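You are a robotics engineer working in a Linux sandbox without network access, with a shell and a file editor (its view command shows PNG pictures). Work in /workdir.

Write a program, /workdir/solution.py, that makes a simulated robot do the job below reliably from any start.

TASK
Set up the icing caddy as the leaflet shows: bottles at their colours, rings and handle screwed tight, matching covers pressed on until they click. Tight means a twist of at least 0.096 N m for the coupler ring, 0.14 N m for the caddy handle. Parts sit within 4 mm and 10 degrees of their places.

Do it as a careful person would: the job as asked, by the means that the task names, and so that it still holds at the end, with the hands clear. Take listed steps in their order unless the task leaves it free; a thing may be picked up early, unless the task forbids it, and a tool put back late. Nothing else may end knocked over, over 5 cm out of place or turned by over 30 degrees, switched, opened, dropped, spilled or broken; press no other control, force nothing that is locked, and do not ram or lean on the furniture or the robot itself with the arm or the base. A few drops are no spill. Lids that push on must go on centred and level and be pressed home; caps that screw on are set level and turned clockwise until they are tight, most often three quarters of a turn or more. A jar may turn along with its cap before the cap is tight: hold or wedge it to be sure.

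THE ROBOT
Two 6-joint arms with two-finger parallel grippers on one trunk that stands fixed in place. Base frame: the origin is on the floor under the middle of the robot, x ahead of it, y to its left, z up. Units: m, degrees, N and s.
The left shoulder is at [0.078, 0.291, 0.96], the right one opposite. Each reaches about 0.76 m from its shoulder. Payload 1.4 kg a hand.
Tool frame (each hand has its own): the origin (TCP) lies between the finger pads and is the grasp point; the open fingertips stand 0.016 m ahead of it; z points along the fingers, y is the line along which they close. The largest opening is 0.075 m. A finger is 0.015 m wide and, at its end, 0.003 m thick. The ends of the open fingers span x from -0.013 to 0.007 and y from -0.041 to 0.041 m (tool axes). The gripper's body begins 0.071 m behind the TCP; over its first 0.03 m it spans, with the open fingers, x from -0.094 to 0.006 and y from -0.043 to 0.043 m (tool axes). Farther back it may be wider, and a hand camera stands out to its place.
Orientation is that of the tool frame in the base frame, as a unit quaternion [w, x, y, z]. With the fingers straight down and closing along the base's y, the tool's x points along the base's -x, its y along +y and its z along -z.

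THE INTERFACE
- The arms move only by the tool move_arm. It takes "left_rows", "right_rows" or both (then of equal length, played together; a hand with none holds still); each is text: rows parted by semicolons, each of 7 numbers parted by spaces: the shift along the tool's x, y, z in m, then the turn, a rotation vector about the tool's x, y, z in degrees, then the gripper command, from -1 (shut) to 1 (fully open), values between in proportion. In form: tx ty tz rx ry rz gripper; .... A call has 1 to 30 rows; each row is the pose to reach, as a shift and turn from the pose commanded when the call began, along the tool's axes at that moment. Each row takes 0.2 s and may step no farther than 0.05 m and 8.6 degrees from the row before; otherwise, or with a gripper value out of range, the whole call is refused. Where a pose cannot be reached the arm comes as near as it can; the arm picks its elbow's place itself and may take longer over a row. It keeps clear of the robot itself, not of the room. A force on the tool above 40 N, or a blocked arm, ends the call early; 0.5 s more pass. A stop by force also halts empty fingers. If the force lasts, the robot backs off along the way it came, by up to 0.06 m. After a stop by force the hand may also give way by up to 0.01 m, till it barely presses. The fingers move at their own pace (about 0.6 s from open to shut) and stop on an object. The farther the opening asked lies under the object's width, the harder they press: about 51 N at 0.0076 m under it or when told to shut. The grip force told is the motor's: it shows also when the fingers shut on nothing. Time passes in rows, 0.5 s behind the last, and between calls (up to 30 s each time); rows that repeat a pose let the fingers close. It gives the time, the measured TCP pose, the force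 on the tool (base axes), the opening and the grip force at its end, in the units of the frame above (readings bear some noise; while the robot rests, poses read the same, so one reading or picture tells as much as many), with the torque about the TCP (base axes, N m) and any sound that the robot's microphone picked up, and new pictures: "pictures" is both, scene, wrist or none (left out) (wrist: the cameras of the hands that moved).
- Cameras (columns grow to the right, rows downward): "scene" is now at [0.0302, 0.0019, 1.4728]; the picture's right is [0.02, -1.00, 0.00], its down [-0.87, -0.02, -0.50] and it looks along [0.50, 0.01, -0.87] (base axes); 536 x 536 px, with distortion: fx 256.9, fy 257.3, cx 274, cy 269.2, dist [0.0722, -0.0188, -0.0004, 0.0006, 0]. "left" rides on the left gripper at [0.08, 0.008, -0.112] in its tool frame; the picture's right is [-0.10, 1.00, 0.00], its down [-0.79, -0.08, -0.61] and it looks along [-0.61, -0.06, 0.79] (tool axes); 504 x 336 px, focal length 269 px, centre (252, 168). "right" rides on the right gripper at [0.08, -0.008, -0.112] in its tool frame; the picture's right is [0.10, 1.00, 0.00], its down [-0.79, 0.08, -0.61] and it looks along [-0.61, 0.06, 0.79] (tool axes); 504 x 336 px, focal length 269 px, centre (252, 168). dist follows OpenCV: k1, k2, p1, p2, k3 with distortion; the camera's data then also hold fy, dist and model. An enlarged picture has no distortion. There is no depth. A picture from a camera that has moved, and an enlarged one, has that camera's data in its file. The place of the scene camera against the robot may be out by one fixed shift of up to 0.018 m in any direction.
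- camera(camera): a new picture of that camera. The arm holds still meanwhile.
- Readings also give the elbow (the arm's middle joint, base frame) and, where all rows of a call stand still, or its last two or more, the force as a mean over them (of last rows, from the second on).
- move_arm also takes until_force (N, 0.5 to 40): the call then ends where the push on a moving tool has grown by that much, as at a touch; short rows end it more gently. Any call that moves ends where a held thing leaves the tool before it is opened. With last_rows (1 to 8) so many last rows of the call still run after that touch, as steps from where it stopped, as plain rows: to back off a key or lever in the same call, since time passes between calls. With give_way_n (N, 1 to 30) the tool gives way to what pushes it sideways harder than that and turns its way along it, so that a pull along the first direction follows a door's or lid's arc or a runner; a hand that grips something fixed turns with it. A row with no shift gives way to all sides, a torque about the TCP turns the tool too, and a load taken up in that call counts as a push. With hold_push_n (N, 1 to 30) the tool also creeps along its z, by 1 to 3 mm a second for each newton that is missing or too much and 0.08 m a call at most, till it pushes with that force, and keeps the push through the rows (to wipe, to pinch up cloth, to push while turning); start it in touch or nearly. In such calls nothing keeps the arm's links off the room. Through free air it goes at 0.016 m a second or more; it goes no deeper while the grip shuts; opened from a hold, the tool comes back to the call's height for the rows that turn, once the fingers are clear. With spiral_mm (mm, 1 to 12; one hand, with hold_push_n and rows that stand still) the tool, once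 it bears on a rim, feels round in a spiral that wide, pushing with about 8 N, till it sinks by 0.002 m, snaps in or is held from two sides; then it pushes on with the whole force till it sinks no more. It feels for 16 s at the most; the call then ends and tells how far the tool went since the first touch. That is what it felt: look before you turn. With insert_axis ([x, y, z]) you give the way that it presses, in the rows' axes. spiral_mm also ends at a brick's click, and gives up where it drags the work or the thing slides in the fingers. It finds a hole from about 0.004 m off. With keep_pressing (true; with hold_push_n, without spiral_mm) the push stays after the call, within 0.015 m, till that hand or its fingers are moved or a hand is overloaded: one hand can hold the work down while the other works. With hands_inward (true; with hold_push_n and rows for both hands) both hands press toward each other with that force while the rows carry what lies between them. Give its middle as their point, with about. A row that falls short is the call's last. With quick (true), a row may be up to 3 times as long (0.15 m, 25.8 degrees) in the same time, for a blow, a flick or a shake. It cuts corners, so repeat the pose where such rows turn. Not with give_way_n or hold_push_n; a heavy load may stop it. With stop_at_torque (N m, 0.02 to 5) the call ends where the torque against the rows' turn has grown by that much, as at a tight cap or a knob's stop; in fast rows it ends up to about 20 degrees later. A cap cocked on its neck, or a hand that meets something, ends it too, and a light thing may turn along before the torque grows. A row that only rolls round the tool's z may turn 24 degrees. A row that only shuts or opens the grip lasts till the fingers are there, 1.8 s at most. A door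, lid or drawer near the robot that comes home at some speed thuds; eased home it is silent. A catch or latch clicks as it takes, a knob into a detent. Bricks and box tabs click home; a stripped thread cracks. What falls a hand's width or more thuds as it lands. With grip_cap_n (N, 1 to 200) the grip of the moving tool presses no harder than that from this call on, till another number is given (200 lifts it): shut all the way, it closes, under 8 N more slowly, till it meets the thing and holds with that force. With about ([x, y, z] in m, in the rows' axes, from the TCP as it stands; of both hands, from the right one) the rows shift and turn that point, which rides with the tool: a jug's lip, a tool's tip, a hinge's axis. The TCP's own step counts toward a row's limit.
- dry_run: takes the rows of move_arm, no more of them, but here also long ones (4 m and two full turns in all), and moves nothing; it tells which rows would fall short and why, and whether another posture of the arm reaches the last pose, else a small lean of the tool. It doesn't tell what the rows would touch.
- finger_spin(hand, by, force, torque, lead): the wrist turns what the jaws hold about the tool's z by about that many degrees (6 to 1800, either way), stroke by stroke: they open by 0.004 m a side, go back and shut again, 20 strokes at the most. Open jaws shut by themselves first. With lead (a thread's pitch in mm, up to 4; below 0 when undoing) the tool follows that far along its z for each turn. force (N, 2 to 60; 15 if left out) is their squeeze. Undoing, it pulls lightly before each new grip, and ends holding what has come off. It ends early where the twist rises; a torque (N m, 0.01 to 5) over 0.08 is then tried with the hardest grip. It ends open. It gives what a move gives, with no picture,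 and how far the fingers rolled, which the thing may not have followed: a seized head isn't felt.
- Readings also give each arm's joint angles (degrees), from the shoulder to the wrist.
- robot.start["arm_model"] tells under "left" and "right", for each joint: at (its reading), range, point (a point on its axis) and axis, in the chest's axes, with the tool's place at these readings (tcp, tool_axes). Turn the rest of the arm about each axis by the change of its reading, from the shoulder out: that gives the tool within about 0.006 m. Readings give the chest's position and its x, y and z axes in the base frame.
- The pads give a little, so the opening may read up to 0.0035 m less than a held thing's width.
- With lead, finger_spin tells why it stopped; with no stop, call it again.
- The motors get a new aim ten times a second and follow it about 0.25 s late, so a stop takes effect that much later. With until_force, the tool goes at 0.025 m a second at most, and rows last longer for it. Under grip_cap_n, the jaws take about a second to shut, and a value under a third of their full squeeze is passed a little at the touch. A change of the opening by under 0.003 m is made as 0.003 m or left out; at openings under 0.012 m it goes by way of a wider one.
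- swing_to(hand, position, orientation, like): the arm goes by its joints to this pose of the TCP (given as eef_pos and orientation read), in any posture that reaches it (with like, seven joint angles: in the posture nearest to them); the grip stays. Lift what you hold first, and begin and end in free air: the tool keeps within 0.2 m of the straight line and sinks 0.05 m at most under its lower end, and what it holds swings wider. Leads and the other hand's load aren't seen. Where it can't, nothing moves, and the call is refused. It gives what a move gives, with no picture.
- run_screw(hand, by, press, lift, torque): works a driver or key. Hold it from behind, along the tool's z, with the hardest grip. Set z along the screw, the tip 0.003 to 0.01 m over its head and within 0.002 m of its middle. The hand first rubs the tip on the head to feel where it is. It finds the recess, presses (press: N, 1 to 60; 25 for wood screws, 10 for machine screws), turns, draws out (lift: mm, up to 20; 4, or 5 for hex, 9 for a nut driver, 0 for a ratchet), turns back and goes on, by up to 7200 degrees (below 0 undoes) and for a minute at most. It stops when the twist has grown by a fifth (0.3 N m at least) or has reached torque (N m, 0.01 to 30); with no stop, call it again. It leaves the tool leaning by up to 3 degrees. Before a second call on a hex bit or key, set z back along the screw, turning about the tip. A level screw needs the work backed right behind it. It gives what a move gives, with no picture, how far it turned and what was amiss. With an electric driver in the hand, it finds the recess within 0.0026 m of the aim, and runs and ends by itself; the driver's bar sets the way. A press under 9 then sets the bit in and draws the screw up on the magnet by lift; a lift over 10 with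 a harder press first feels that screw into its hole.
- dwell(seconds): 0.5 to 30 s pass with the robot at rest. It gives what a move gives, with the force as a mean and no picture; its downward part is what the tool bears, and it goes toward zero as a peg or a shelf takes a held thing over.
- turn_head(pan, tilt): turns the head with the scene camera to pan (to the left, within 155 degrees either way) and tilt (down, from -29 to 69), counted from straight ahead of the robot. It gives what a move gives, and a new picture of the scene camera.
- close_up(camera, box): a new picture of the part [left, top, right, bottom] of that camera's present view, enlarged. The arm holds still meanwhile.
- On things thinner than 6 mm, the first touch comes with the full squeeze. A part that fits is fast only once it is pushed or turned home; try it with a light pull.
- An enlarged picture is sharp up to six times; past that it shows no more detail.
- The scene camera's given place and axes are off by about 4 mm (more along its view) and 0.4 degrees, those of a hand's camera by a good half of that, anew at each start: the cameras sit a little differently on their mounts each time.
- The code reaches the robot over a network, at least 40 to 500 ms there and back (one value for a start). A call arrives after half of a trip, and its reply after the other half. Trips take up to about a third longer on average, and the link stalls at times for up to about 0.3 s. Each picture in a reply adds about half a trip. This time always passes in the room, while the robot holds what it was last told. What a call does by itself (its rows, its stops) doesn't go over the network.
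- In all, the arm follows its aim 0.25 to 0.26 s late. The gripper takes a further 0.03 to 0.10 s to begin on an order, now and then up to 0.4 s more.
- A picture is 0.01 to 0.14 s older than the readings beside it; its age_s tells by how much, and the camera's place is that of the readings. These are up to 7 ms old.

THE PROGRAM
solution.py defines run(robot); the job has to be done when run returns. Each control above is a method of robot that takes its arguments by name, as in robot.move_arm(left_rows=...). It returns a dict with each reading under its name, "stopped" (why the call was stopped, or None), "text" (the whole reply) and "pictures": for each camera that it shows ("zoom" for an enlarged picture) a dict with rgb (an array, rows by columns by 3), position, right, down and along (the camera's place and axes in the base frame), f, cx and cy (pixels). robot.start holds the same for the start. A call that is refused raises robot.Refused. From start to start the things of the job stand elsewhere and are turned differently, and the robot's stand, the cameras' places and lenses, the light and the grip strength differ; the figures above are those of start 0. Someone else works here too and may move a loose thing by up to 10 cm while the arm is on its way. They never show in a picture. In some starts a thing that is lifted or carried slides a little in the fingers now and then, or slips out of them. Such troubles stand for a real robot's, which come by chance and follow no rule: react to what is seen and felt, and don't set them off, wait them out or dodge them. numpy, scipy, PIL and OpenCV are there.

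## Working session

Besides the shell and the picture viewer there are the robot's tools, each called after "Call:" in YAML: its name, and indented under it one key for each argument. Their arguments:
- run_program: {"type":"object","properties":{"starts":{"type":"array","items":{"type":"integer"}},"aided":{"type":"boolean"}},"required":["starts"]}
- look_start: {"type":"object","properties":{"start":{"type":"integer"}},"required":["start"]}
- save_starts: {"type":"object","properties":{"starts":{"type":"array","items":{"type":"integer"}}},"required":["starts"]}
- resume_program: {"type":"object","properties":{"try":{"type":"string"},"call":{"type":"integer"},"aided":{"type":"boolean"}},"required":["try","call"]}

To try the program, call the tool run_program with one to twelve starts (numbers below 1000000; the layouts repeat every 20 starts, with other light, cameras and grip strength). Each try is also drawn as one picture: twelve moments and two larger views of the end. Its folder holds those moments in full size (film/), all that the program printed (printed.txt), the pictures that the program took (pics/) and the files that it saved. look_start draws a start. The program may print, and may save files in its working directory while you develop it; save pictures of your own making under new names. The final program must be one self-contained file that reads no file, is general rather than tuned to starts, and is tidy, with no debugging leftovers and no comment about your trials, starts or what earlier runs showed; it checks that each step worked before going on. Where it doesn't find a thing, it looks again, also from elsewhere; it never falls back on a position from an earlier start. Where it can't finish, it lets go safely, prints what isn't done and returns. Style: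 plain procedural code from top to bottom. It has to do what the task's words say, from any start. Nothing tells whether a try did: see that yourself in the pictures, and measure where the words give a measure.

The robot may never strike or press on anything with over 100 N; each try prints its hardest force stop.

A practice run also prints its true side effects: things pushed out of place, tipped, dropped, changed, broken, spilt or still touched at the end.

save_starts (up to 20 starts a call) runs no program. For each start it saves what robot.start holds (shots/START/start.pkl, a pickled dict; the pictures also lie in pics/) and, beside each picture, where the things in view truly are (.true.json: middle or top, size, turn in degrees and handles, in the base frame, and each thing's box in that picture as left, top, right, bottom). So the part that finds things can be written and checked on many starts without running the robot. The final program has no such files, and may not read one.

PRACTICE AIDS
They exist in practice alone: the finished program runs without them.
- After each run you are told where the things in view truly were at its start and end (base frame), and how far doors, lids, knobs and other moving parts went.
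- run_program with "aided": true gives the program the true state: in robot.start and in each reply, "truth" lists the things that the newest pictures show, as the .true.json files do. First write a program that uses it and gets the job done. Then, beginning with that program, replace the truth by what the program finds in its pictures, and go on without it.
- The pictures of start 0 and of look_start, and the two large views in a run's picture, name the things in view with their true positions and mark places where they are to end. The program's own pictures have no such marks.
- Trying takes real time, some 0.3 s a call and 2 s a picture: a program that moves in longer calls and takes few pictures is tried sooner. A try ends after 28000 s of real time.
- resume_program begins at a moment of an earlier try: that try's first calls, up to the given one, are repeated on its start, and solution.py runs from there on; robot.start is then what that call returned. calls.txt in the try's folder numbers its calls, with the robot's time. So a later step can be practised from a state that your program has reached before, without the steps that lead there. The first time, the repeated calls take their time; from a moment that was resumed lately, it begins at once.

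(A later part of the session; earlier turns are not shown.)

View /workdir/my/a.png

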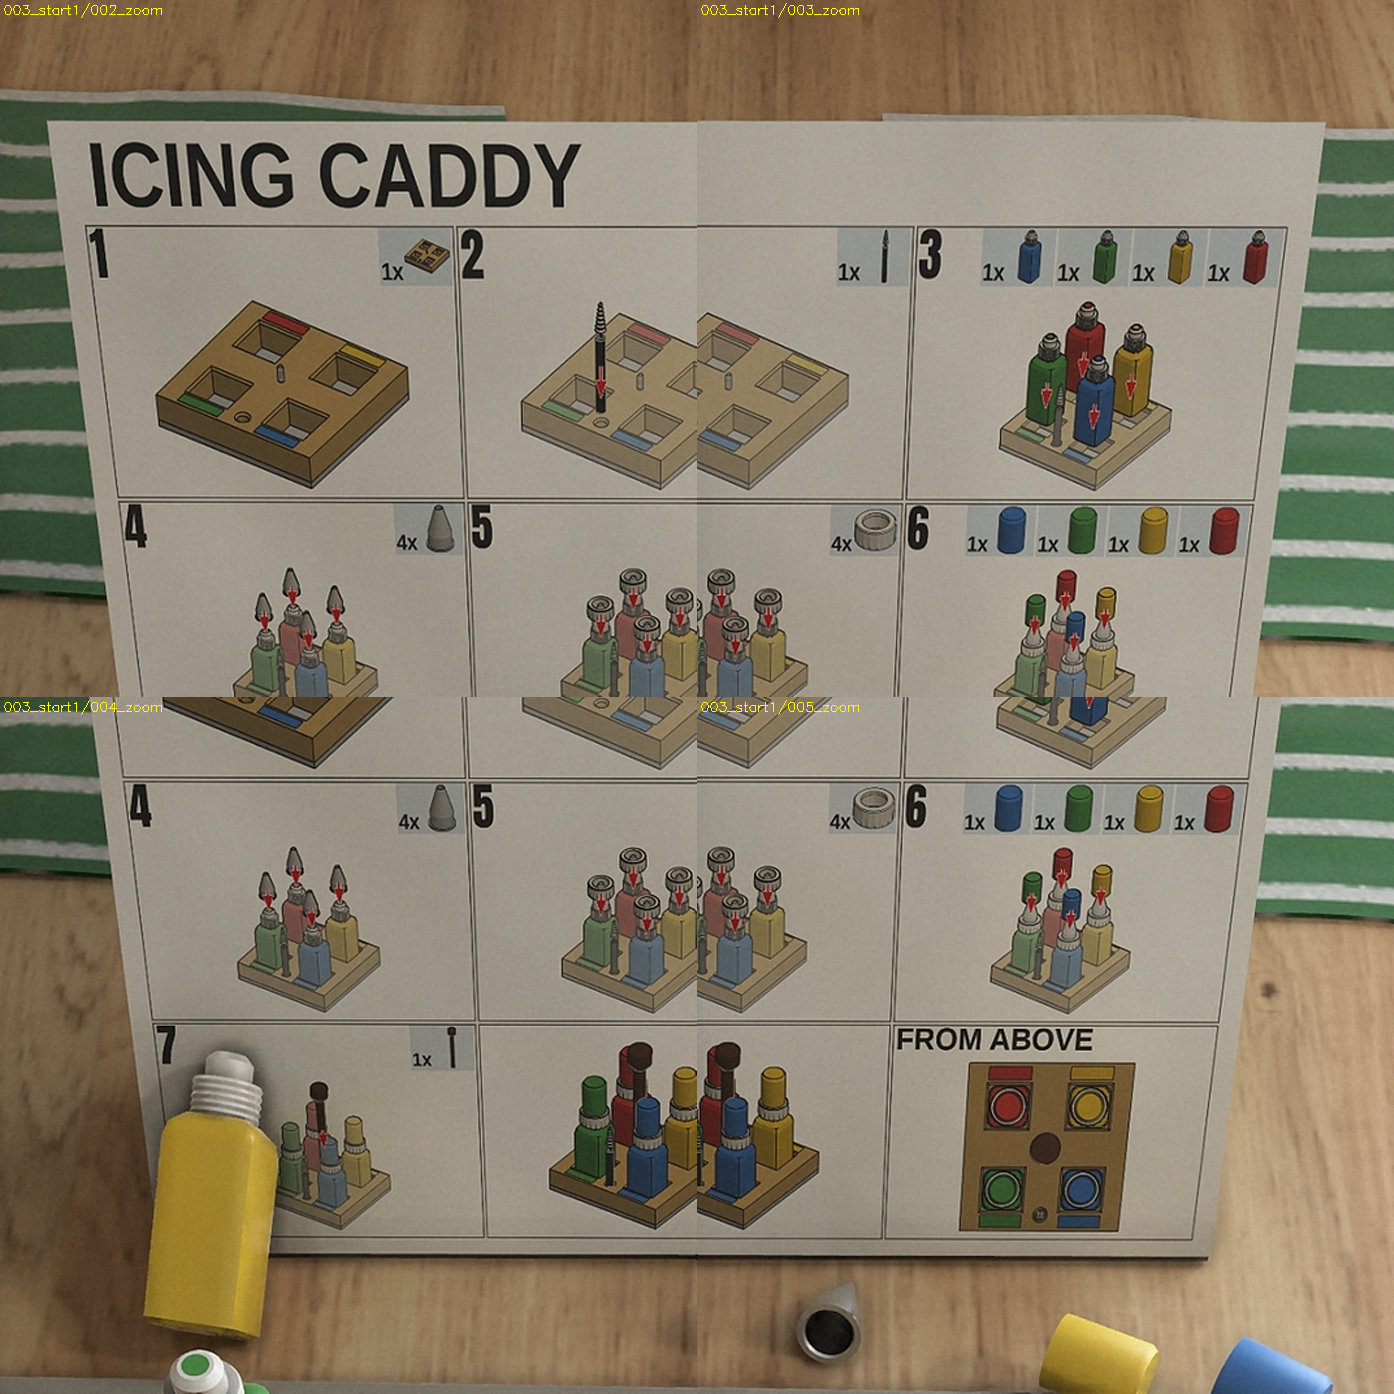

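View /workdir/my/b.png

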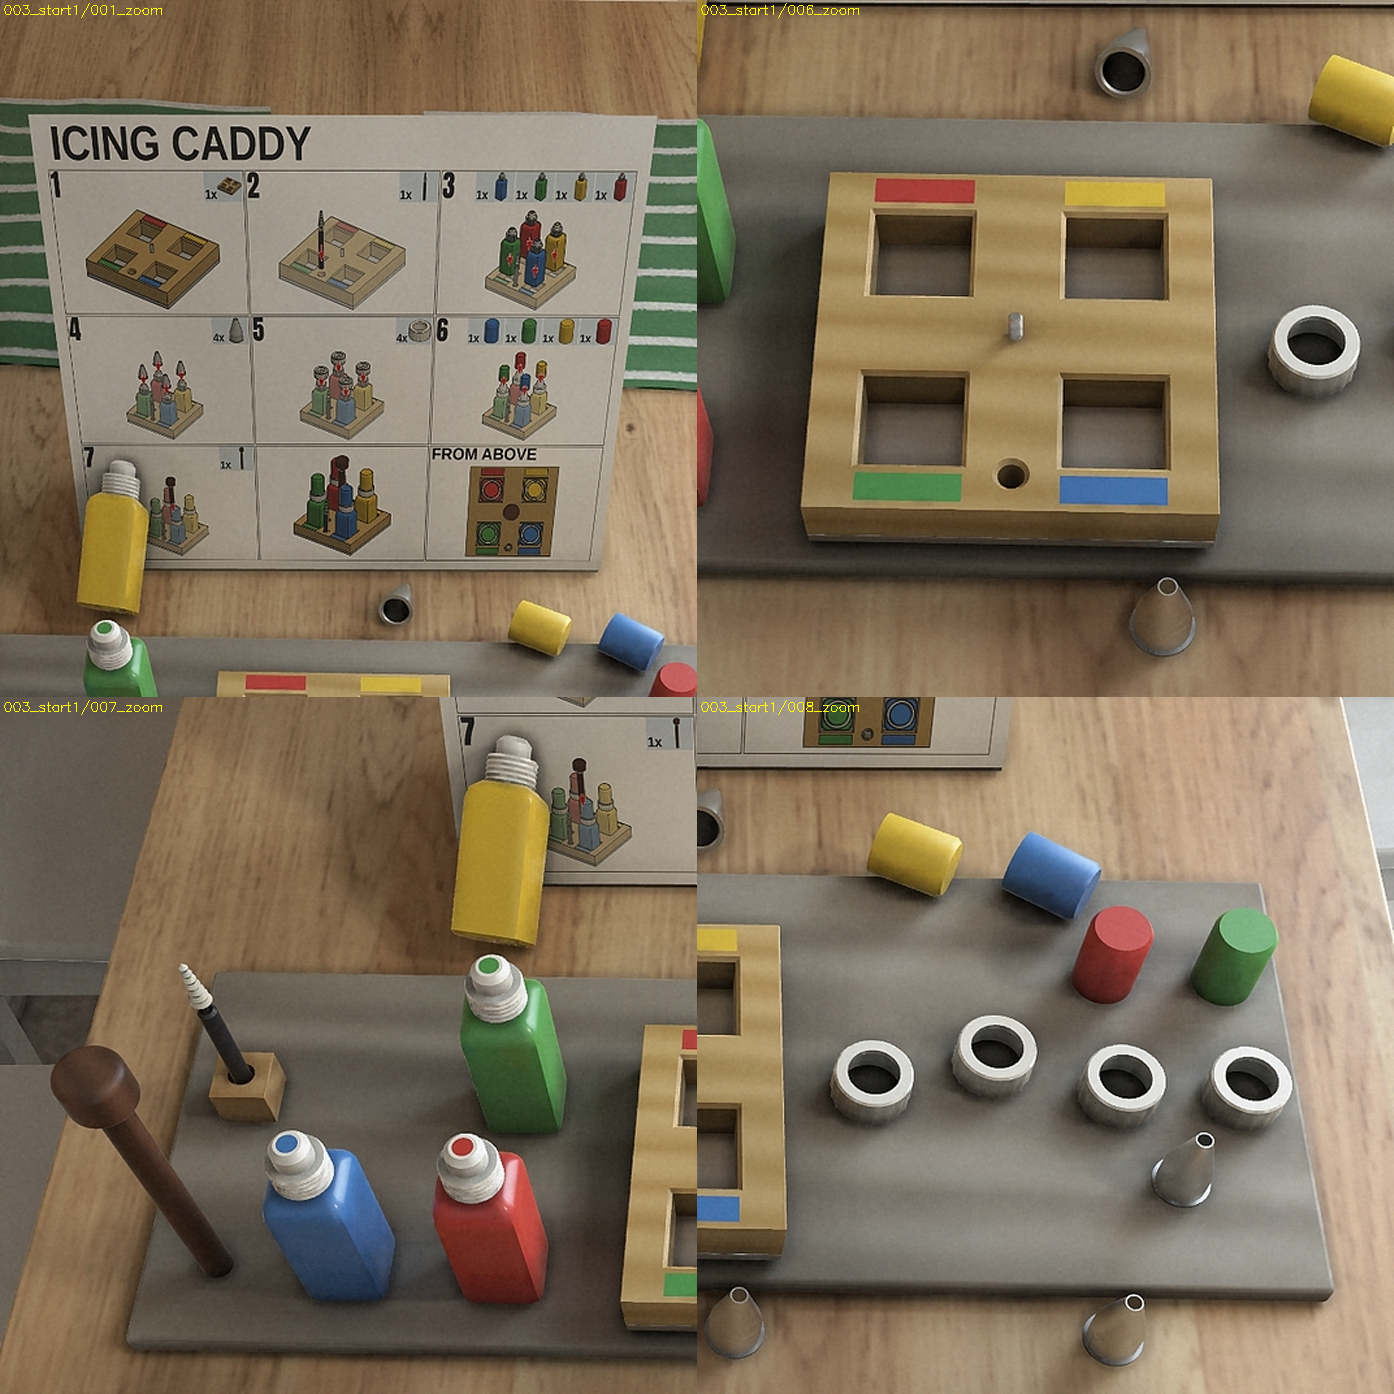

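```bash
cd /workdir; cat > my/list.py <<'EOF'
import json,glob
for s in range(20):
    seen={}
    for f in glob.glob(f'shots/{s}/pics/*.true.json'):
        for t in json.load(open(f))['things']:
            seen[(t['name'],tuple(t['centre']))]=t
    print('START',s, len(seen))
    line=[]
    for k in sorted(seen):
        t=seen[k]
        n=t['name'].replace(' icing bottle','B').replace(' tip cover','C').replace('coupler ','').replace('icing ','')
        c=t['centre']
        line.append(f"{n}({c[0]:.3f},{c[1]:.3f},{c[2]:.3f}|y{t['yaw']:.0f}"+(f" T{t['tilt']}" if t['tilt'] else '')+')')
        extra=set(t)-{'name','centre','size','yaw','tilt','foot_top_z','box'}
        if extra: print(t)
    print('  '+' '.join(line))
EOF
python3 my/list.py
```

```text
START 0 16
  blueB(0.335,0.194,0.809|y139) blueC(0.687,-0.223,0.769|y177 T89) ring(0.485,-0.330,0.774|y-90) ring(0.485,-0.270,0.774|y-90) ring(0.485,-0.150,0.774|y-90) ring(0.494,-0.200,0.774|y175) greenB(0.530,0.130,0.821|y-90) greenC(0.555,-0.330,0.786|y-90) tip(0.320,-0.324,0.773|y49) tip(0.321,-0.237,0.773|y104) tip(0.400,-0.177,0.785|y156) tip(0.638,-0.114,0.773|y88) redB(0.289,0.105,0.774|y-170 T90) redC(0.602,-0.302,0.781|y0 T89) yellowB(0.530,0.210,0.821|y-90) yellowC(0.586,-0.160,0.781|y103 T89)
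START 1 16
  blueB(0.425,0.260,0.821|y-90) ring(0.485,-0.280,0.774|y-90) ring(0.485,-0.220,0.774|y-90) ring(0.485,-0.100,0.774|y-90) ring(0.501,-0.160,0.774|y54) greenB(0.530,0.180,0.821|y-90) greenC(0.555,-0.280,0.786|y-90) tip(0.360,-0.208,0.773|y-161) tip(0.360,-0.034,0.773|y-61) tip(0.437,-0.245,0.785|y68) tip(0.662,-0.021,0.764|y-93 T108) redB(0.425,0.180,0.821|y-90) redC(0.555,-0.220,0.786|y-90) tip brush(0.530,0.330,0.820|y-90) yellowB(0.685,0.203,0.802|y-10 T53) yellowC(0.619,-0.127,0.781|y0 T88)
START 2 16
  blueB(0.425,0.310,0.821|y-90) blueC(0.642,-0.142,0.769|y97 T90) ring(0.485,-0.230,0.774|y-90) ring(0.485,-0.170,0.774|y-90) ring(0.485,-0.110,0.774|y-90) ring(0.485,-0.050,0.774|y-90) greenB(0.530,0.230,0.821|y-90) greenC(0.657,-0.176,0.769|y75 T89) tip(0.320,-0.129,0.773|y-87) tip(0.343,0.246,0.764|y103 T108) tip(0.365,-0.159,0.773|y-152) tip(0.414,-0.091,0.785|y-90) redB(0.425,0.230,0.821|y-90) redC(0.555,-0.170,0.786|y-90) yellowB(0.530,0.310,0.821|y-90) yellowC(0.596,-0.048,0.781|y127 T89)
START 3 16
  blueB(0.425,0.210,0.821|y-90) blueC(0.600,-0.191,0.781|y-78 T89) ring(0.460,-0.268,0.774|y-17) ring(0.485,-0.330,0.774|y-90) ring(0.485,-0.150,0.774|y-90) ring(0.501,-0.207,0.774|y-24) greenB(0.670,0.073,0.796|y77 T63) greenC(0.555,-0.330,0.786|y-90) tip(0.324,-0.196,0.773|y178) tip(0.343,-0.263,0.773|y157) tip(0.392,-0.282,0.785|y8) tip(0.415,-0.150,0.785|y-90) redB(0.425,0.130,0.821|y-90) redC(0.575,-0.272,0.781|y92 T89) yellowB(0.731,0.248,0.774|y153 T90) yellowC(0.663,-0.096,0.770|y-53 T90)
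START 4 16
  blueB(0.425,0.210,0.821|y-90) blueC(0.577,-0.180,0.781|y132 T89) ring(0.485,-0.330,0.774|y-90) ring(0.485,-0.270,0.774|y-90) ring(0.485,-0.210,0.774|y-90) ring(0.485,-0.150,0.774|y-90) greenB(0.642,0.124,0.809|y95) greenC(0.555,-0.330,0.786|y-90) tip(0.327,-0.208,0.773|y-45) tip(0.336,-0.264,0.773|y-152) tip(0.385,-0.157,0.785|y-63) tip(0.429,-0.269,0.785|y157) redB(0.425,0.130,0.821|y-90) redC(0.590,-0.276,0.781|y112 T89) yellowB(0.530,0.210,0.821|y-90) yellowC(0.643,-0.133,0.769|y-155 T89)
START 5 16
  blueB(0.354,0.141,0.809|y86) ring(0.469,-0.264,0.774|y-25) ring(0.485,-0.380,0.774|y-90) ring(0.485,-0.320,0.774|y-90) ring(0.485,-0.200,0.774|y-90) greenB(0.530,0.080,0.821|y-90) greenC(0.555,-0.380,0.786|y-90) tip(0.341,-0.266,0.773|y103) tip(0.352,-0.187,0.773|y-44) tip(0.359,-0.351,0.773|y25) tip(0.567,-0.266,0.785|y-90) redB(0.425,0.080,0.821|y-90) redC(0.603,-0.351,0.781|y-67 T89) tip brush(0.530,0.230,0.820|y-90) yellowB(0.530,0.160,0.821|y-90) yellowC(0.599,-0.120,0.781|y5 T89)
START 6 16
  blueB(0.288,0.215,0.774|y-180 T90) blueC(0.544,-0.290,0.781|y-61 T89) ring(0.485,-0.380,0.774|y-90) ring(0.485,-0.320,0.774|y-90) ring(0.485,-0.260,0.774|y-90) ring(0.485,-0.200,0.774|y-90) greenB(0.530,0.080,0.821|y-90) greenC(0.577,-0.346,0.781|y-41 T89) tip(0.331,-0.246,0.773|y-59) tip(0.340,0.053,0.764|y100 T108) tip(0.357,-0.292,0.773|y100) tip(0.394,-0.360,0.785|y-89) redB(0.425,0.080,0.821|y-90) redC(0.643,-0.326,0.769|y-175 T89) yellowB(0.530,0.160,0.821|y-90) yellowC(0.587,-0.196,0.781|y55 T89)
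START 7 16
  blueB(0.345,0.218,0.809|y-175) ring(0.440,-0.219,0.774|y159) ring(0.485,-0.280,0.774|y-90) ring(0.485,-0.160,0.774|y-90) ring(0.485,-0.100,0.774|y-90) greenB(0.530,0.180,0.821|y-90) greenC(0.555,-0.280,0.786|y-90) tip(0.322,-0.203,0.773|y-29) tip(0.415,-0.280,0.785|y-90) tip(0.437,-0.131,0.785|y-6) tip(0.685,-0.211,0.764|y-67 T108) redB(0.353,0.148,0.809|y-90) redC(0.555,-0.220,0.786|y-90) tip brush(0.530,0.330,0.820|y-90) yellowB(0.530,0.260,0.821|y-90) yellowC(0.607,-0.125,0.781|y0 T89)
START 8 16
  blueB(0.425,0.210,0.821|y-90) ring(0.485,-0.330,0.774|y-90) ring(0.485,-0.270,0.774|y-90) ring(0.485,-0.210,0.774|y-90) ring(0.485,-0.150,0.774|y-90) greenB(0.693,0.113,0.798|y174 T60) greenC(0.649,-0.304,0.769|y-1 T89) tip(0.315,-0.265,0.773|y-27) tip(0.355,-0.081,0.773|y69) tip(0.414,-0.264,0.785|y105) tip(0.415,-0.330,0.785|y-90) redB(0.425,0.130,0.821|y-90) redC(0.604,-0.251,0.781|y0 T89) tip brush(0.530,0.280,0.820|y-90) yellowB(0.530,0.210,0.821|y-90) yellowC(0.555,-0.150,0.786|y-90)
START 9 16
  blueB(0.355,0.184,0.809|y-8) blueC(0.567,-0.220,0.781|y108 T89) ring(0.485,-0.330,0.774|y-90) ring(0.485,-0.270,0.774|y-90) ring(0.485,-0.210,0.774|y-90) ring(0.485,-0.150,0.774|y-90) greenB(0.530,0.130,0.821|y-90) greenC(0.562,-0.306,0.781|y-94 T89) tip(0.359,-0.251,0.773|y-129) tip(0.386,-0.190,0.785|y120) tip(0.387,-0.146,0.785|y1) tip(0.590,-0.139,0.785|y5) redB(0.354,0.109,0.809|y-94) redC(0.680,-0.223,0.769|y-146 T89) yellowB(0.530,0.210,0.821|y-90) yellowC(0.644,-0.142,0.769|y18 T90)
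START 10 16
  blueB(0.277,0.235,0.774|y-105 T90) blueC(0.681,-0.177,0.769|y180 T90) ring(0.485,-0.330,0.774|y-90) ring(0.485,-0.270,0.774|y-90) ring(0.485,-0.210,0.774|y-90) ring(0.485,-0.150,0.774|y-90) greenB(0.530,0.130,0.821|y-90) greenC(0.555,-0.330,0.786|y-90) tip(0.316,-0.341,0.773|y-12) tip(0.395,-0.141,0.785|y124) tip(0.401,-0.217,0.785|y135) tip(0.611,-0.287,0.785|y-29) redB(0.297,0.113,0.774|y88 T90) redC(0.543,-0.256,0.781|y-92 T89) yellowB(0.530,0.210,0.821|y-90) yellowC(0.619,-0.078,0.781|y0 T88)
START 11 16
  blueB(0.283,0.181,0.774|y177 T90) blueC(0.587,-0.265,0.781|y-10 T89) ring(0.485,-0.380,0.774|y-90) ring(0.485,-0.320,0.774|y-90) ring(0.485,-0.260,0.774|y-90) ring(0.485,-0.200,0.774|y-90) greenB(0.530,0.080,0.821|y-90) greenC(0.555,-0.380,0.786|y-90) tip(0.334,-0.284,0.764|y-112 T108) tip(0.346,-0.326,0.773|y-179) tip(0.359,-0.194,0.773|y134) tip(0.538,-0.313,0.785|y123) redB(0.352,0.090,0.809|y56) redC(0.652,-0.345,0.769|y103 T89) yellowB(0.530,0.160,0.821|y-90) yellowC(0.601,-0.116,0.781|y40 T89)
START 12 16
  blueB(0.425,0.210,0.821|y-90) blueC(0.555,-0.210,0.786|y-90) ring(0.485,-0.330,0.774|y-90) ring(0.485,-0.270,0.774|y-90) ring(0.485,-0.210,0.774|y-90) ring(0.485,-0.150,0.774|y-90) greenB(0.530,0.130,0.821|y-90) greenC(0.555,-0.330,0.786|y-90) tip(0.319,-0.307,0.773|y-29) tip(0.323,-0.245,0.773|y-104) tip(0.415,-0.150,0.785|y-90) tip(0.611,-0.231,0.785|y83) redB(0.425,0.130,0.821|y-90) redC(0.534,-0.272,0.781|y100 T89) yellowB(0.677,0.173,0.782|y-162 T82) yellowC(0.711,-0.218,0.770|y-19 T90)
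START 13 16
  blueB(0.330,0.209,0.809|y104) ring(0.485,-0.330,0.774|y-90) ring(0.485,-0.270,0.774|y-90) ring(0.485,-0.210,0.774|y-90) ring(0.485,-0.150,0.774|y-90) greenB(0.530,0.130,0.821|y-90) greenC(0.604,-0.292,0.781|y73 T89) tip(0.333,-0.180,0.764|y81 T108) tip(0.340,-0.243,0.773|y-142) tip(0.427,-0.204,0.785|y9) tip(0.605,-0.218,0.785|y-83) redB(0.425,0.130,0.821|y-90) redC(0.555,-0.270,0.786|y-90) tip brush(0.530,0.280,0.820|y-90) yellowB(0.530,0.210,0.821|y-90) yellowC(0.593,-0.121,0.781|y-168 T89)
START 14 16
  blueB(0.283,0.140,0.780|y90 T90) ring(0.485,-0.380,0.774|y-90) ring(0.485,-0.320,0.774|y-90) ring(0.485,-0.260,0.774|y-90) ring(0.485,-0.200,0.774|y-90) greenB(0.530,0.080,0.821|y-90) greenC(0.555,-0.380,0.786|y-90) tip(0.319,-0.308,0.773|y161) tip(0.398,-0.227,0.785|y-160) tip(0.570,-0.324,0.785|y-103) tip(0.618,-0.256,0.785|y-168) redB(0.293,0.047,0.774|y104 T90) redC(0.696,-0.260,0.769|y45 T89) tip brush(0.530,0.230,0.820|y-90) yellowB(0.530,0.160,0.821|y-90) yellowC(0.604,-0.145,0.781|y-55 T89)
START 15 16
  blueB(0.425,0.210,0.821|y-90) ring(0.485,-0.330,0.774|y-90) ring(0.485,-0.270,0.774|y-90) ring(0.485,-0.210,0.774|y-90) ring(0.485,-0.150,0.774|y-90) greenB(0.530,0.130,0.821|y-90) greenC(0.558,-0.292,0.781|y166 T89) tip(0.355,-0.067,0.773|y-166) tip(0.382,-0.228,0.785|y-43) tip(0.607,-0.196,0.785|y121) tip(0.653,-0.065,0.773|y-50) redB(0.425,0.130,0.821|y-90) redC(0.780,-0.277,0.770|y167 T90) tip brush(0.530,0.280,0.820|y-90) yellowB(0.530,0.210,0.821|y-90) yellowC(0.555,-0.150,0.786|y-90)
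START 16 16
  blueB(0.271,0.199,0.774|y-10 T90) blueC(0.555,-0.210,0.786|y-90) ring(0.470,-0.272,0.774|y76) ring(0.485,-0.330,0.774|y-90) ring(0.485,-0.210,0.774|y-90) ring(0.485,-0.150,0.774|y-90) greenB(0.530,0.130,0.821|y-90) greenC(0.608,-0.308,0.781|y0 T89) tip(0.320,-0.305,0.773|y101) tip(0.415,-0.330,0.785|y-90) tip(0.425,-0.176,0.785|y11) tip(0.611,-0.158,0.785|y-54) redB(0.292,0.124,0.774|y87 T90) redC(0.541,-0.258,0.781|y86 T89) yellowB(0.530,0.210,0.821|y-90) yellowC(0.594,-0.103,0.781|y-139 T89)
START 17 16
  blueB(0.425,0.310,0.821|y-90) blueC(0.543,-0.094,0.781|y119 T89) ring(0.485,-0.230,0.774|y-90) ring(0.485,-0.170,0.774|y-90) ring(0.485,-0.110,0.774|y-90) ring(0.485,-0.050,0.774|y-90) greenB(0.600,0.159,0.821|y0) greenC(0.555,-0.230,0.786|y-90) tip(0.333,-0.149,0.773|y98) tip(0.350,0.148,0.773|y-29) tip(0.556,-0.040,0.785|y-4) tip(0.618,-0.209,0.785|y-21) redB(0.425,0.230,0.821|y-90) redC(0.544,-0.178,0.781|y-84 T89) yellowB(0.645,0.293,0.809|y102) yellowC(0.699,-0.037,0.769|y-177 T90)
START 18 16
  blueB(0.310,0.098,0.809|y-159) ring(0.456,-0.313,0.774|y-48) ring(0.485,-0.430,0.774|y-90) ring(0.485,-0.370,0.774|y-90) ring(0.485,-0.250,0.774|y-90) greenB(0.530,0.030,0.821|y-90) greenC(0.555,-0.430,0.786|y-90) tip(0.329,-0.293,0.773|y177) tip(0.415,-0.250,0.785|y-90) tip(0.641,-0.309,0.773|y30) tip(0.660,-0.236,0.764|y71 T108) redB(0.425,0.030,0.821|y-90) redC(0.552,-0.353,0.781|y-84 T89) tip brush(0.530,0.180,0.820|y-90) yellowB(0.530,0.110,0.821|y-90) yellowC(0.597,-0.181,0.781|y171 T89)
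START 19 16
  blueB(0.425,0.210,0.821|y-90) blueC(0.555,-0.210,0.786|y-90) ring(0.485,-0.330,0.774|y-90) ring(0.485,-0.270,0.774|y-90) ring(0.485,-0.150,0.774|y-90) ring(0.505,-0.220,0.774|y93) greenB(0.648,0.122,0.809|y80) greenC(0.555,-0.330,0.786|y-90) tip(0.340,-0.154,0.764|y102 T108) tip(0.342,-0.266,0.773|y-134) tip(0.415,-0.270,0.785|y-90) tip(0.645,-0.077,0.773|y92) redB(0.425,0.130,0.821|y-90) redC(0.647,-0.247,0.769|y118 T89) yellowB(0.530,0.210,0.821|y-90) yellowC(0.654,-0.188,0.769|y-109 T89)
```

```bash
cd /workdir; cat > solution.py <<'EOF'
import numpy as np, pickle
def run(robot):
    s=robot.start['pictures']['scene']
    def px(p):
        d=np.array(p)-s['position']; z=d@s['along']
        return s['cx']+s['f']*(d@s['right'])/z, s['cy']+s['f']*(d@s['down'])/z
    for y in (0.2,-0.2):
        u,v=px([0.49,y,0.78])
        r = robot.close_up(camera="scene", box=[int(u-85),int(v-85),int(u+85),int(v+85)])
    pickle.dump(r['truth'],open('truth.pkl','wb'))
EOF
```

```text
(no output)
```

Call:
run_program:
  starts: [0,2,3,4,5,6,7,8,9,10]
  aided: true

```text
start 0: the program ran to its end; ended at 1 s after 2 calls; force stops 0; side effects: none; picture: runs/004_start0/film.png
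truly, at the start (base frame, m): red icing bottle middle [0.289, 0.105, 0.774], turned -170.0 degrees; icing tip middle [0.4, -0.177, 0.785], turned 156.0 degrees; yellow icing bottle middle [0.53, 0.21, 0.821], turned -90.0 degrees; icing tip middle [0.638, -0.114, 0.773], turned 88.0 degrees; green icing bottle middle [0.53, 0.13, 0.821], turned -90.0 degrees; icing tip middle [0.321, -0.237, 0.773], turned 104.0 degrees; blue icing bottle middle [0.335, 0.194, 0.809], turned 139.0 degrees; icing tip middle [0.32, -0.324, 0.773], turned 49.0 degrees; coupler ring middle [0.485, -0.15, 0.774], turned -90.0 degrees; red tip cover middle [0.602, -0.302, 0.781], turned 0.0 degrees; coupler ring middle [0.494, -0.2, 0.774], turned 175.0 degrees; yellow tip cover middle [0.586, -0.16, 0.781], turned 103.0 degrees; coupler ring middle [0.485, -0.27, 0.774], turned -90.0 degrees; green tip cover middle [0.555, -0.33, 0.786], turned -90.0 degrees; coupler ring middle [0.485, -0.33, 0.774], turned -90.0 degrees; blue tip cover middle [0.687, -0.223, 0.769], turned 177.0 degrees
truly, at the end (base frame, m): red icing bottle middle [0.289, 0.105, 0.774], turned -170.0 degrees; icing tip middle [0.4, -0.177, 0.785], turned 156.0 degrees; yellow icing bottle middle [0.53, 0.21, 0.821], turned -90.0 degrees; icing tip middle [0.638, -0.114, 0.773], turned 88.0 degrees; green icing bottle middle [0.53, 0.13, 0.821], turned -90.0 degrees; icing tip middle [0.321, -0.237, 0.773], turned 104.0 degrees; blue icing bottle middle [0.335, 0.194, 0.809], turned 139.0 degrees; icing tip middle [0.32, -0.324, 0.773], turned 49.0 degrees; coupler ring middle [0.485, -0.15, 0.774], turned -90.0 degrees; red tip cover middle [0.602, -0.302, 0.781], turned 0.0 degrees; coupler ring middle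 [0.494, -0.2, 0.774], turned 175.0 degrees; yellow tip cover middle [0.586, -0.16, 0.781], turned 103.0 degrees; coupler ring middle [0.485, -0.27, 0.774], turned -90.0 degrees; green tip cover middle [0.555, -0.33, 0.786], turned -90.0 degrees; coupler ring middle [0.485, -0.33, 0.774], turned -90.0 degrees; blue tip cover middle [0.687, -0.223, 0.769], turned 177.0 degrees

start 2: the program ran to its end; ended at 1 s after 2 calls; force stops 0; side effects: none; picture: runs/004_start2/film.png
truly, at the start (base frame, m): red icing bottle middle [0.425, 0.23, 0.821], turned -90.0 degrees; icing tip middle [0.343, 0.246, 0.764], turned 103.0 degrees; yellow icing bottle middle [0.53, 0.31, 0.821], turned -90.0 degrees; icing tip middle [0.365, -0.159, 0.773], turned -152.0 degrees; green icing bottle middle [0.53, 0.23, 0.821], turned -90.0 degrees; icing tip middle [0.414, -0.091, 0.785], turned -90.0 degrees; blue icing bottle middle [0.425, 0.31, 0.821], turned -90.0 degrees; icing tip middle [0.32, -0.129, 0.773], turned -87.0 degrees; coupler ring middle [0.485, -0.05, 0.774], turned -90.0 degrees; red tip cover middle [0.555, -0.17, 0.786], turned -90.0 degrees; coupler ring middle [0.485, -0.11, 0.774], turned -90.0 degrees; yellow tip cover middle [0.596, -0.048, 0.781], turned 127.0 degrees; coupler ring middle [0.485, -0.17, 0.774], turned -90.0 degrees; green tip cover middle [0.657, -0.176, 0.769], turned 75.0 degrees; coupler ring middle [0.485, -0.23, 0.774], turned -90.0 degrees; blue tip cover middle [0.642, -0.142, 0.769], turned 97.0 degrees
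truly, at the end (base frame, m): red icing bottle middle [0.425, 0.23, 0.821], turned -90.0 degrees; icing tip middle [0.343, 0.246, 0.764], turned 103.0 degrees; yellow icing bottle middle [0.53, 0.31, 0.821], turned -90.0 degrees; icing tip middle [0.365, -0.159, 0.773], turned -152.0 degrees; green icing bottle middle [0.53, 0.23, 0.821], turned -90.0 degrees; icing tip middle [0.414, -0.091, 0.785], turned -90.0 degrees; blue icing bottle middle [0.425, 0.31, 0.821], turned -90.0 degrees; icing tip middle [0.32, -0.129, 0.773], turned -87.0 degrees; coupler ring middle [0.485, -0.05, 0.774], turned -90.0 degrees; red tip cover middle [0.555, -0.17, 0.786], turned -90.0 degrees; coupler ring middle [0.485, -0.11, 0.774], turned -90.0 degrees; yellow tip cover middle [0.596, -0.048, 0.781], turned 127.0 degrees; coupler ring middle [0.485, -0.17, 0.774], turned -90.0 degrees; green tip cover middle [0.657, -0.176, 0.769], turned 75.0 degrees; coupler ring middle [0.485, -0.23, 0.774], turned -90.0 degrees; blue tip cover middle [0.642, -0.142, 0.769], turned 97.0 degrees

start 3: the program ran to its end; ended at 0 s after 2 calls; force stops 0; side effects: none; picture: runs/004_start3/film.png
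truly, at the start (base frame, m): red icing bottle middle [0.425, 0.13, 0.821], turned -90.0 degrees; icing tip middle [0.415, -0.15, 0.785], turned -90.0 degrees; yellow icing bottle middle [0.731, 0.248, 0.774], turned 153.0 degrees; icing tip middle [0.392, -0.282, 0.785], turned 8.0 degrees; green icing bottle middle [0.67, 0.073, 0.796], turned 77.0 degrees; icing tip middle [0.343, -0.263, 0.773], turned 157.0 degrees; blue icing bottle middle [0.425, 0.21, 0.821], turned -90.0 degrees; icing tip middle [0.324, -0.196, 0.773], turned 178.0 degrees; coupler ring middle [0.485, -0.15, 0.774], turned -90.0 degrees; red tip cover middle [0.575, -0.272, 0.781], turned 92.0 degrees; coupler ring middle [0.501, -0.207, 0.774], turned -24.0 degrees; yellow tip cover middle [0.663, -0.096, 0.77], turned -53.0 degrees; coupler ring middle [0.46, -0.268, 0.774], turned -17.0 degrees; green tip cover middle [0.555, -0.33, 0.786], turned -90.0 degrees; coupler ring middle [0.485, -0.33, 0.774], turned -90.0 degrees; blue tip cover middle [0.6, -0.191, 0.781], turned -78.0 degrees
truly, at the end (base frame, m): red icing bottle middle [0.425, 0.13, 0.821], turned -90.0 degrees; icing tip middle [0.415, -0.15, 0.785], turned -90.0 degrees; yellow icing bottle middle [0.731, 0.248, 0.774], turned 153.0 degrees; icing tip middle [0.392, -0.282, 0.785], turned 8.0 degrees; green icing bottle middle [0.67, 0.073, 0.796], turned 77.0 degrees; icing tip middle [0.343, -0.263, 0.773], turned 157.0 degrees; blue icing bottle middle [0.425, 0.21, 0.821], turned -90.0 degrees; icing tip middle [0.324, -0.196, 0.773], turned 178.0 degrees; coupler ring middle [0.485, -0.15, 0.774], turned -90.0 degrees; red tip cover middle [0.575, -0.272, 0.781], turned 92.0 degrees; coupler ring middle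 [0.501, -0.207, 0.774], turned -24.0 degrees; yellow tip cover middle [0.663, -0.096, 0.77], turned -53.0 degrees; coupler ring middle [0.46, -0.268, 0.774], turned -17.0 degrees; green tip cover middle [0.555, -0.33, 0.786], turned -90.0 degrees; coupler ring middle [0.485, -0.33, 0.774], turned -90.0 degrees; blue tip cover middle [0.6, -0.191, 0.781], turned -78.0 degrees

start 4: the program ran to its end; ended at 1 s after 2 calls; force stops 0; side effects: none; picture: runs/004_start4/film.png
truly, at the start (base frame, m): red icing bottle middle [0.425, 0.13, 0.821], turned -90.0 degrees; icing tip middle [0.385, -0.157, 0.785], turned -63.0 degrees; yellow icing bottle middle [0.53, 0.21, 0.821], turned -90.0 degrees; icing tip middle [0.327, -0.208, 0.773], turned -45.0 degrees; green icing bottle middle [0.642, 0.124, 0.809], turned 95.0 degrees; icing tip middle [0.336, -0.264, 0.773], turned -152.0 degrees; blue icing bottle middle [0.425, 0.21, 0.821], turned -90.0 degrees; icing tip middle [0.429, -0.269, 0.785], turned 157.0 degrees; coupler ring middle [0.485, -0.15, 0.774], turned -90.0 degrees; red tip cover middle [0.59, -0.276, 0.781], turned 112.0 degrees; coupler ring middle [0.485, -0.21, 0.774], turned -90.0 degrees; yellow tip cover middle [0.643, -0.133, 0.769], turned -155.0 degrees; coupler ring middle [0.485, -0.27, 0.774], turned -90.0 degrees; green tip cover middle [0.555, -0.33, 0.786], turned -90.0 degrees; coupler ring middle [0.485, -0.33, 0.774], turned -90.0 degrees; blue tip cover middle [0.577, -0.18, 0.781], turned 132.0 degrees
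truly, at the end (base frame, m): red icing bottle middle [0.425, 0.13, 0.821], turned -90.0 degrees; icing tip middle [0.385, -0.157, 0.785], turned -63.0 degrees; yellow icing bottle middle [0.53, 0.21, 0.821], turned -90.0 degrees; icing tip middle [0.327, -0.208, 0.773], turned -45.0 degrees; green icing bottle middle [0.642, 0.124, 0.809], turned 95.0 degrees; icing tip middle [0.336, -0.264, 0.773], turned -152.0 degrees; blue icing bottle middle [0.425, 0.21, 0.821], turned -90.0 degrees; icing tip middle [0.429, -0.269, 0.785], turned 157.0 degrees; coupler ring middle [0.485, -0.15, 0.774], turned -90.0 degrees; red tip cover middle [0.59, -0.276, 0.781], turned 112.0 degrees; coupler ring middle [0.485, -0.21, 0.774], turned -90.0 degrees; yellow tip cover middle [0.643, -0.133, 0.769], turned -155.0 degrees; coupler ring middle [0.485, -0.27, 0.774], turned -90.0 degrees; green tip cover middle [0.555, -0.33, 0.786], turned -90.0 degrees; coupler ring middle [0.485, -0.33, 0.774], turned -90.0 degrees; blue tip cover middle [0.577, -0.18, 0.781], turned 132.0 degrees

start 5: the program ran to its end; ended at 0 s after 2 calls; force stops 0; side effects: none; picture: runs/004_start5/film.png
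truly, at the start (base frame, m): red icing bottle middle [0.425, 0.08, 0.821], turned -90.0 degrees; icing tip middle [0.352, -0.187, 0.773], turned -44.0 degrees; yellow icing bottle middle [0.53, 0.16, 0.821], turned -90.0 degrees; icing tip middle [0.359, -0.351, 0.773], turned 25.0 degrees; green icing bottle middle [0.53, 0.08, 0.821], turned -90.0 degrees; icing tip middle [0.567, -0.266, 0.785], turned -90.0 degrees; blue icing bottle middle [0.354, 0.141, 0.809], turned 86.0 degrees; icing tip middle [0.341, -0.266, 0.773], turned 103.0 degrees; tip brush middle [0.53, 0.23, 0.82], turned -90.0 degrees; coupler ring middle [0.485, -0.2, 0.774], turned -90.0 degrees; red tip cover middle [0.603, -0.351, 0.781], turned -67.0 degrees; coupler ring middle [0.469, -0.264, 0.774], turned -25.0 degrees; yellow tip cover middle [0.599, -0.12, 0.781], turned 5.0 degrees; coupler ring middle [0.485, -0.32, 0.774], turned -90.0 degrees; green tip cover middle [0.555, -0.38, 0.786], turned -90.0 degrees; coupler ring middle [0.485, -0.38, 0.774], turned -90.0 degrees
truly, at the end (base frame, m): red icing bottle middle [0.425, 0.08, 0.821], turned -90.0 degrees; icing tip middle [0.352, -0.187, 0.773], turned -44.0 degrees; yellow icing bottle middle [0.53, 0.16, 0.821], turned -90.0 degrees; icing tip middle [0.359, -0.351, 0.773], turned 25.0 degrees; green icing bottle middle [0.53, 0.08, 0.821], turned -90.0 degrees; icing tip middle [0.567, -0.266, 0.785], turned -90.0 degrees; blue icing bottle middle [0.354, 0.141, 0.809], turned 86.0 degrees; icing tip middle [0.341, -0.266, 0.773], turned 103.0 degrees; tip brush middle [0.53, 0.23, 0.82], turned -90.0 degrees; coupler ring middle [0.485, -0.2, 0.774], turned -90.0 degrees; red tip cover middle [0.603, -0.351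, 0.781], turned -67.0 degrees; coupler ring middle [0.469, -0.264, 0.774], turned -25.0 degrees; yellow tip cover middle [0.599, -0.12, 0.781], turned 5.0 degrees; coupler ring middle [0.485, -0.32, 0.774], turned -90.0 degrees; green tip cover middle [0.555, -0.38, 0.786], turned -90.0 degrees; coupler ring middle [0.485, -0.38, 0.774], turned -90.0 degrees

start 6: the program ran to its end; ended at 0 s after 2 calls; force stops 0; side effects: none; picture: runs/004_start6/film.png
truly, at the start (base frame, m): red icing bottle middle [0.425, 0.08, 0.821], turned -90.0 degrees; icing tip middle [0.34, 0.053, 0.764], turned 100.0 degrees; yellow icing bottle middle [0.53, 0.16, 0.821], turned -90.0 degrees; icing tip middle [0.394, -0.36, 0.785], turned -89.0 degrees; green icing bottle middle [0.53, 0.08, 0.821], turned -90.0 degrees; icing tip middle [0.357, -0.292, 0.773], turned 100.0 degrees; blue icing bottle middle [0.288, 0.215, 0.774], turned -180.0 degrees; icing tip middle [0.331, -0.246, 0.773], turned -59.0 degrees; coupler ring middle [0.485, -0.2, 0.774], turned -90.0 degrees; red tip cover middle [0.643, -0.326, 0.769], turned -175.0 degrees; coupler ring middle [0.485, -0.26, 0.774], turned -90.0 degrees; yellow tip cover middle [0.587, -0.196, 0.781], turned 55.0 degrees; coupler ring middle [0.485, -0.32, 0.774], turned -90.0 degrees; green tip cover middle [0.577, -0.346, 0.781], turned -41.0 degrees; coupler ring middle [0.485, -0.38, 0.774], turned -90.0 degrees; blue tip cover middle [0.544, -0.29, 0.781], turned -61.0 degrees
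truly, at the end (base frame, m): red icing bottle middle [0.425, 0.08, 0.821], turned -90.0 degrees; icing tip middle [0.34, 0.053, 0.764], turned 100.0 degrees; yellow icing bottle middle [0.53, 0.16, 0.821], turned -90.0 degrees; icing tip middle [0.394, -0.36, 0.785], turned -89.0 degrees; green icing bottle middle [0.53, 0.08, 0.821], turned -90.0 degrees; icing tip middle [0.357, -0.292, 0.773], turned 100.0 degrees; blue icing bottle middle [0.288, 0.215, 0.774], turned -180.0 degrees; icing tip middle [0.331, -0.246, 0.773], turned -59.0 degrees; coupler ring middle [0.485, -0.2, 0.774], turned -90.0 degrees; red tip cover middle [0.643, -0.326, 0.769], turned -175.0 degrees; coupler ring middle [0.485, -0.26, 0.774], turned -90.0 degrees; yellow tip cover middle [0.587, -0.196, 0.781], turned 55.0 degrees; coupler ring middle [0.485, -0.32, 0.774], turned -90.0 degrees; green tip cover middle [0.577, -0.346, 0.781], turned -41.0 degrees; coupler ring middle [0.485, -0.38, 0.774], turned -90.0 degrees; blue tip cover middle [0.544, -0.29, 0.781], turned -61.0 degrees

start 7: the program ran to its end; ended at 1 s after 2 calls; force stops 0; side effects: none; picture: runs/004_start7/film.png
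truly, at the start (base frame, m): red icing bottle middle [0.353, 0.148, 0.809], turned -90.0 degrees; icing tip middle [0.437, -0.131, 0.785], turned -6.0 degrees; yellow icing bottle middle [0.53, 0.26, 0.821], turned -90.0 degrees; icing tip middle [0.322, -0.203, 0.773], turned -29.0 degrees; green icing bottle middle [0.53, 0.18, 0.821], turned -90.0 degrees; icing tip middle [0.685, -0.211, 0.764], turned -67.0 degrees; blue icing bottle middle [0.345, 0.218, 0.809], turned -175.0 degrees; icing tip middle [0.415, -0.28, 0.785], turned -90.0 degrees; tip brush middle [0.53, 0.33, 0.82], turned -90.0 degrees; coupler ring middle [0.485, -0.1, 0.774], turned -90.0 degrees; red tip cover middle [0.555, -0.22, 0.786], turned -90.0 degrees; coupler ring middle [0.485, -0.16, 0.774], turned -90.0 degrees; yellow tip cover middle [0.607, -0.125, 0.781], turned 0.0 degrees; coupler ring middle [0.44, -0.219, 0.774], turned 159.0 degrees; green tip cover middle [0.555, -0.28, 0.786], turned -90.0 degrees; coupler ring middle [0.485, -0.28, 0.774], turned -90.0 degrees
truly, at the end (base frame, m): red icing bottle middle [0.353, 0.148, 0.809], turned -90.0 degrees; icing tip middle [0.437, -0.131, 0.785], turned -6.0 degrees; yellow icing bottle middle [0.53, 0.26, 0.821], turned -90.0 degrees; icing tip middle [0.322, -0.203, 0.773], turned -29.0 degrees; green icing bottle middle [0.53, 0.18, 0.821], turned -90.0 degrees; icing tip middle [0.685, -0.211, 0.764], turned -67.0 degrees; blue icing bottle middle [0.345, 0.218, 0.809], turned -175.0 degrees; icing tip middle [0.415, -0.28, 0.785], turned -90.0 degrees; tip brush middle [0.53, 0.33, 0.82], turned -90.0 degrees; coupler ring middle [0.485, -0.1, 0.774], turned -90.0 degrees; red tip cover middle [0.555,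 -0.22, 0.786], turned -90.0 degrees; coupler ring middle [0.485, -0.16, 0.774], turned -90.0 degrees; yellow tip cover middle [0.607, -0.125, 0.781], turned 0.0 degrees; coupler ring middle [0.44, -0.219, 0.774], turned 159.0 degrees; green tip cover middle [0.555, -0.28, 0.786], turned -90.0 degrees; coupler ring middle [0.485, -0.28, 0.774], turned -90.0 degrees

start 8: the program ran to its end; ended at 0 s after 2 calls; force stops 0; side effects: none; picture: runs/004_start8/film.png
truly, at the start (base frame, m): red icing bottle middle [0.425, 0.13, 0.821], turned -90.0 degrees; icing tip middle [0.355, -0.081, 0.773], turned 69.0 degrees; yellow icing bottle middle [0.53, 0.21, 0.821], turned -90.0 degrees; icing tip middle [0.414, -0.264, 0.785], turned 105.0 degrees; green icing bottle middle [0.693, 0.113, 0.798], turned 174.0 degrees; icing tip middle [0.315, -0.265, 0.773], turned -27.0 degrees; blue icing bottle middle [0.425, 0.21, 0.821], turned -90.0 degrees; icing tip middle [0.415, -0.33, 0.785], turned -90.0 degrees; tip brush middle [0.53, 0.28, 0.82], turned -90.0 degrees; coupler ring middle [0.485, -0.15, 0.774], turned -90.0 degrees; red tip cover middle [0.604, -0.251, 0.781], turned 0.0 degrees; coupler ring middle [0.485, -0.21, 0.774], turned -90.0 degrees; yellow tip cover middle [0.555, -0.15, 0.786], turned -90.0 degrees; coupler ring middle [0.485, -0.27, 0.774], turned -90.0 degrees; green tip cover middle [0.649, -0.304, 0.769], turned -1.0 degrees; coupler ring middle [0.485, -0.33, 0.774], turned -90.0 degrees
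truly, at the end (base frame, m): red icing bottle middle [0.425, 0.13, 0.821], turned -90.0 degrees; icing tip middle [0.355, -0.081, 0.773], turned 69.0 degrees; yellow icing bottle middle [0.53, 0.21, 0.821], turned -90.0 degrees; icing tip middle [0.414, -0.264, 0.785], turned 105.0 degrees; green icing bottle middle [0.693, 0.113, 0.798], turned 174.0 degrees; icing tip middle [0.315, -0.265, 0.773], turned -27.0 degrees; blue icing bottle middle [0.425, 0.21, 0.821], turned -90.0 degrees; icing tip middle [0.415, -0.33, 0.785], turned -90.0 degrees; tip brush middle [0.53, 0.28, 0.82], turned -90.0 degrees; coupler ring middle [0.485, -0.15, 0.774], turned -90.0 degrees; red tip cover middle [0.604, -0.251, 0.781], turned 0.0 degrees; coupler ring middle [0.485, -0.21, 0.774], turned -90.0 degrees; yellow tip cover middle [0.555, -0.15, 0.786], turned -90.0 degrees; coupler ring middle [0.485, -0.27, 0.774], turned -90.0 degrees; green tip cover middle [0.649, -0.304, 0.769], turned -1.0 degrees; coupler ring middle [0.485, -0.33, 0.774], turned -90.0 degrees

start 9: the program ran to its end; ended at 0 s after 2 calls; force stops 0; side effects: none; picture: runs/004_start9/film.png
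truly, at the start (base frame, m): red icing bottle middle [0.354, 0.109, 0.809], turned -94.0 degrees; icing tip middle [0.387, -0.146, 0.785], turned 1.0 degrees; yellow icing bottle middle [0.53, 0.21, 0.821], turned -90.0 degrees; icing tip middle [0.359, -0.251, 0.773], turned -129.0 degrees; green icing bottle middle [0.53, 0.13, 0.821], turned -90.0 degrees; icing tip middle [0.59, -0.139, 0.785], turned 5.0 degrees; blue icing bottle middle [0.355, 0.184, 0.809], turned -8.0 degrees; icing tip middle [0.386, -0.19, 0.785], turned 120.0 degrees; coupler ring middle [0.485, -0.15, 0.774], turned -90.0 degrees; red tip cover middle [0.68, -0.223, 0.769], turned -146.0 degrees; coupler ring middle [0.485, -0.21, 0.774], turned -90.0 degrees; yellow tip cover middle [0.644, -0.142, 0.769], turned 18.0 degrees; coupler ring middle [0.485, -0.27, 0.774], turned -90.0 degrees; green tip cover middle [0.562, -0.306, 0.781], turned -94.0 degrees; coupler ring middle [0.485, -0.33, 0.774], turned -90.0 degrees; blue tip cover middle [0.567, -0.22, 0.781], turned 108.0 degrees
truly, at the end (base frame, m): red icing bottle middle [0.354, 0.109, 0.809], turned -94.0 degrees; icing tip middle [0.387, -0.146, 0.785], turned 1.0 degrees; yellow icing bottle middle [0.53, 0.21, 0.821], turned -90.0 degrees; icing tip middle [0.359, -0.251, 0.773], turned -129.0 degrees; green icing bottle middle [0.53, 0.13, 0.821], turned -90.0 degrees; icing tip middle [0.59, -0.139, 0.785], turned 5.0 degrees; blue icing bottle middle [0.355, 0.184, 0.809], turned -8.0 degrees; icing tip middle [0.386, -0.19, 0.785], turned 120.0 degrees; coupler ring middle [0.485, -0.15, 0.774], turned -90.0 degrees; red tip cover middle [0.68, -0.223, 0.769], turned -146.0 degrees; coupler ring middle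 [0.485, -0.21, 0.774], turned -90.0 degrees; yellow tip cover middle [0.644, -0.142, 0.769], turned 18.0 degrees; coupler ring middle [0.485, -0.27, 0.774], turned -90.0 degrees; green tip cover middle [0.562, -0.306, 0.781], turned -94.0 degrees; coupler ring middle [0.485, -0.33, 0.774], turned -90.0 degrees; blue tip cover middle [0.567, -0.22, 0.781], turned 108.0 degrees

start 10: the program ran to its end; ended at 1 s after 2 calls; force stops 0; side effects: none; picture: runs/004_start10/film.png
truly, at the start (base frame, m): red icing bottle middle [0.297, 0.113, 0.774], turned 88.0 degrees; icing tip middle [0.395, -0.141, 0.785], turned 124.0 degrees; yellow icing bottle middle [0.53, 0.21, 0.821], turned -90.0 degrees; icing tip middle [0.401, -0.217, 0.785], turned 135.0 degrees; green icing bottle middle [0.53, 0.13, 0.821], turned -90.0 degrees; icing tip middle [0.611, -0.287, 0.785], turned -29.0 degrees; blue icing bottle middle [0.277, 0.235, 0.774], turned -105.0 degrees; icing tip middle [0.316, -0.341, 0.773], turned -12.0 degrees; coupler ring middle [0.485, -0.15, 0.774], turned -90.0 degrees; red tip cover middle [0.543, -0.256, 0.781], turned -92.0 degrees; coupler ring middle [0.485, -0.21, 0.774], turned -90.0 degrees; yellow tip cover middle [0.619, -0.078, 0.781], turned 0.0 degrees; coupler ring middle [0.485, -0.27, 0.774], turned -90.0 degrees; green tip cover middle [0.555, -0.33, 0.786], turned -90.0 degrees; coupler ring middle [0.485, -0.33, 0.774], turned -90.0 degrees; blue tip cover middle [0.681, -0.177, 0.769], turned 180.0 degrees
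truly, at the end (base frame, m): red icing bottle middle [0.297, 0.113, 0.774], turned 88.0 degrees; icing tip middle [0.395, -0.141, 0.785], turned 124.0 degrees; yellow icing bottle middle [0.53, 0.21, 0.821], turned -90.0 degrees; icing tip middle [0.401, -0.217, 0.785], turned 135.0 degrees; green icing bottle middle [0.53, 0.13, 0.821], turned -90.0 degrees; icing tip middle [0.611, -0.287, 0.785], turned -29.0 degrees; blue icing bottle middle [0.277, 0.235, 0.774], turned -105.0 degrees; icing tip middle [0.316, -0.341, 0.773], turned -12.0 degrees; coupler ring middle [0.485, -0.15, 0.774], turned -90.0 degrees; red tip cover middle [0.543, -0.256, 0.781], turned -92.0 degrees; coupler ring middle [0.485, -0.21, 0.774], turned -90.0 degrees; yellow tip cover middle [0.619, -0.078, 0.781], turned 0.0 degrees; coupler ring middle [0.485, -0.27, 0.774], turned -90.0 degrees; green tip cover middle [0.555, -0.33, 0.786], turned -90.0 degrees; coupler ring middle [0.485, -0.33, 0.774], turned -90.0 degrees; blue tip cover middle [0.681, -0.177, 0.769], turned 180.0 degrees
```

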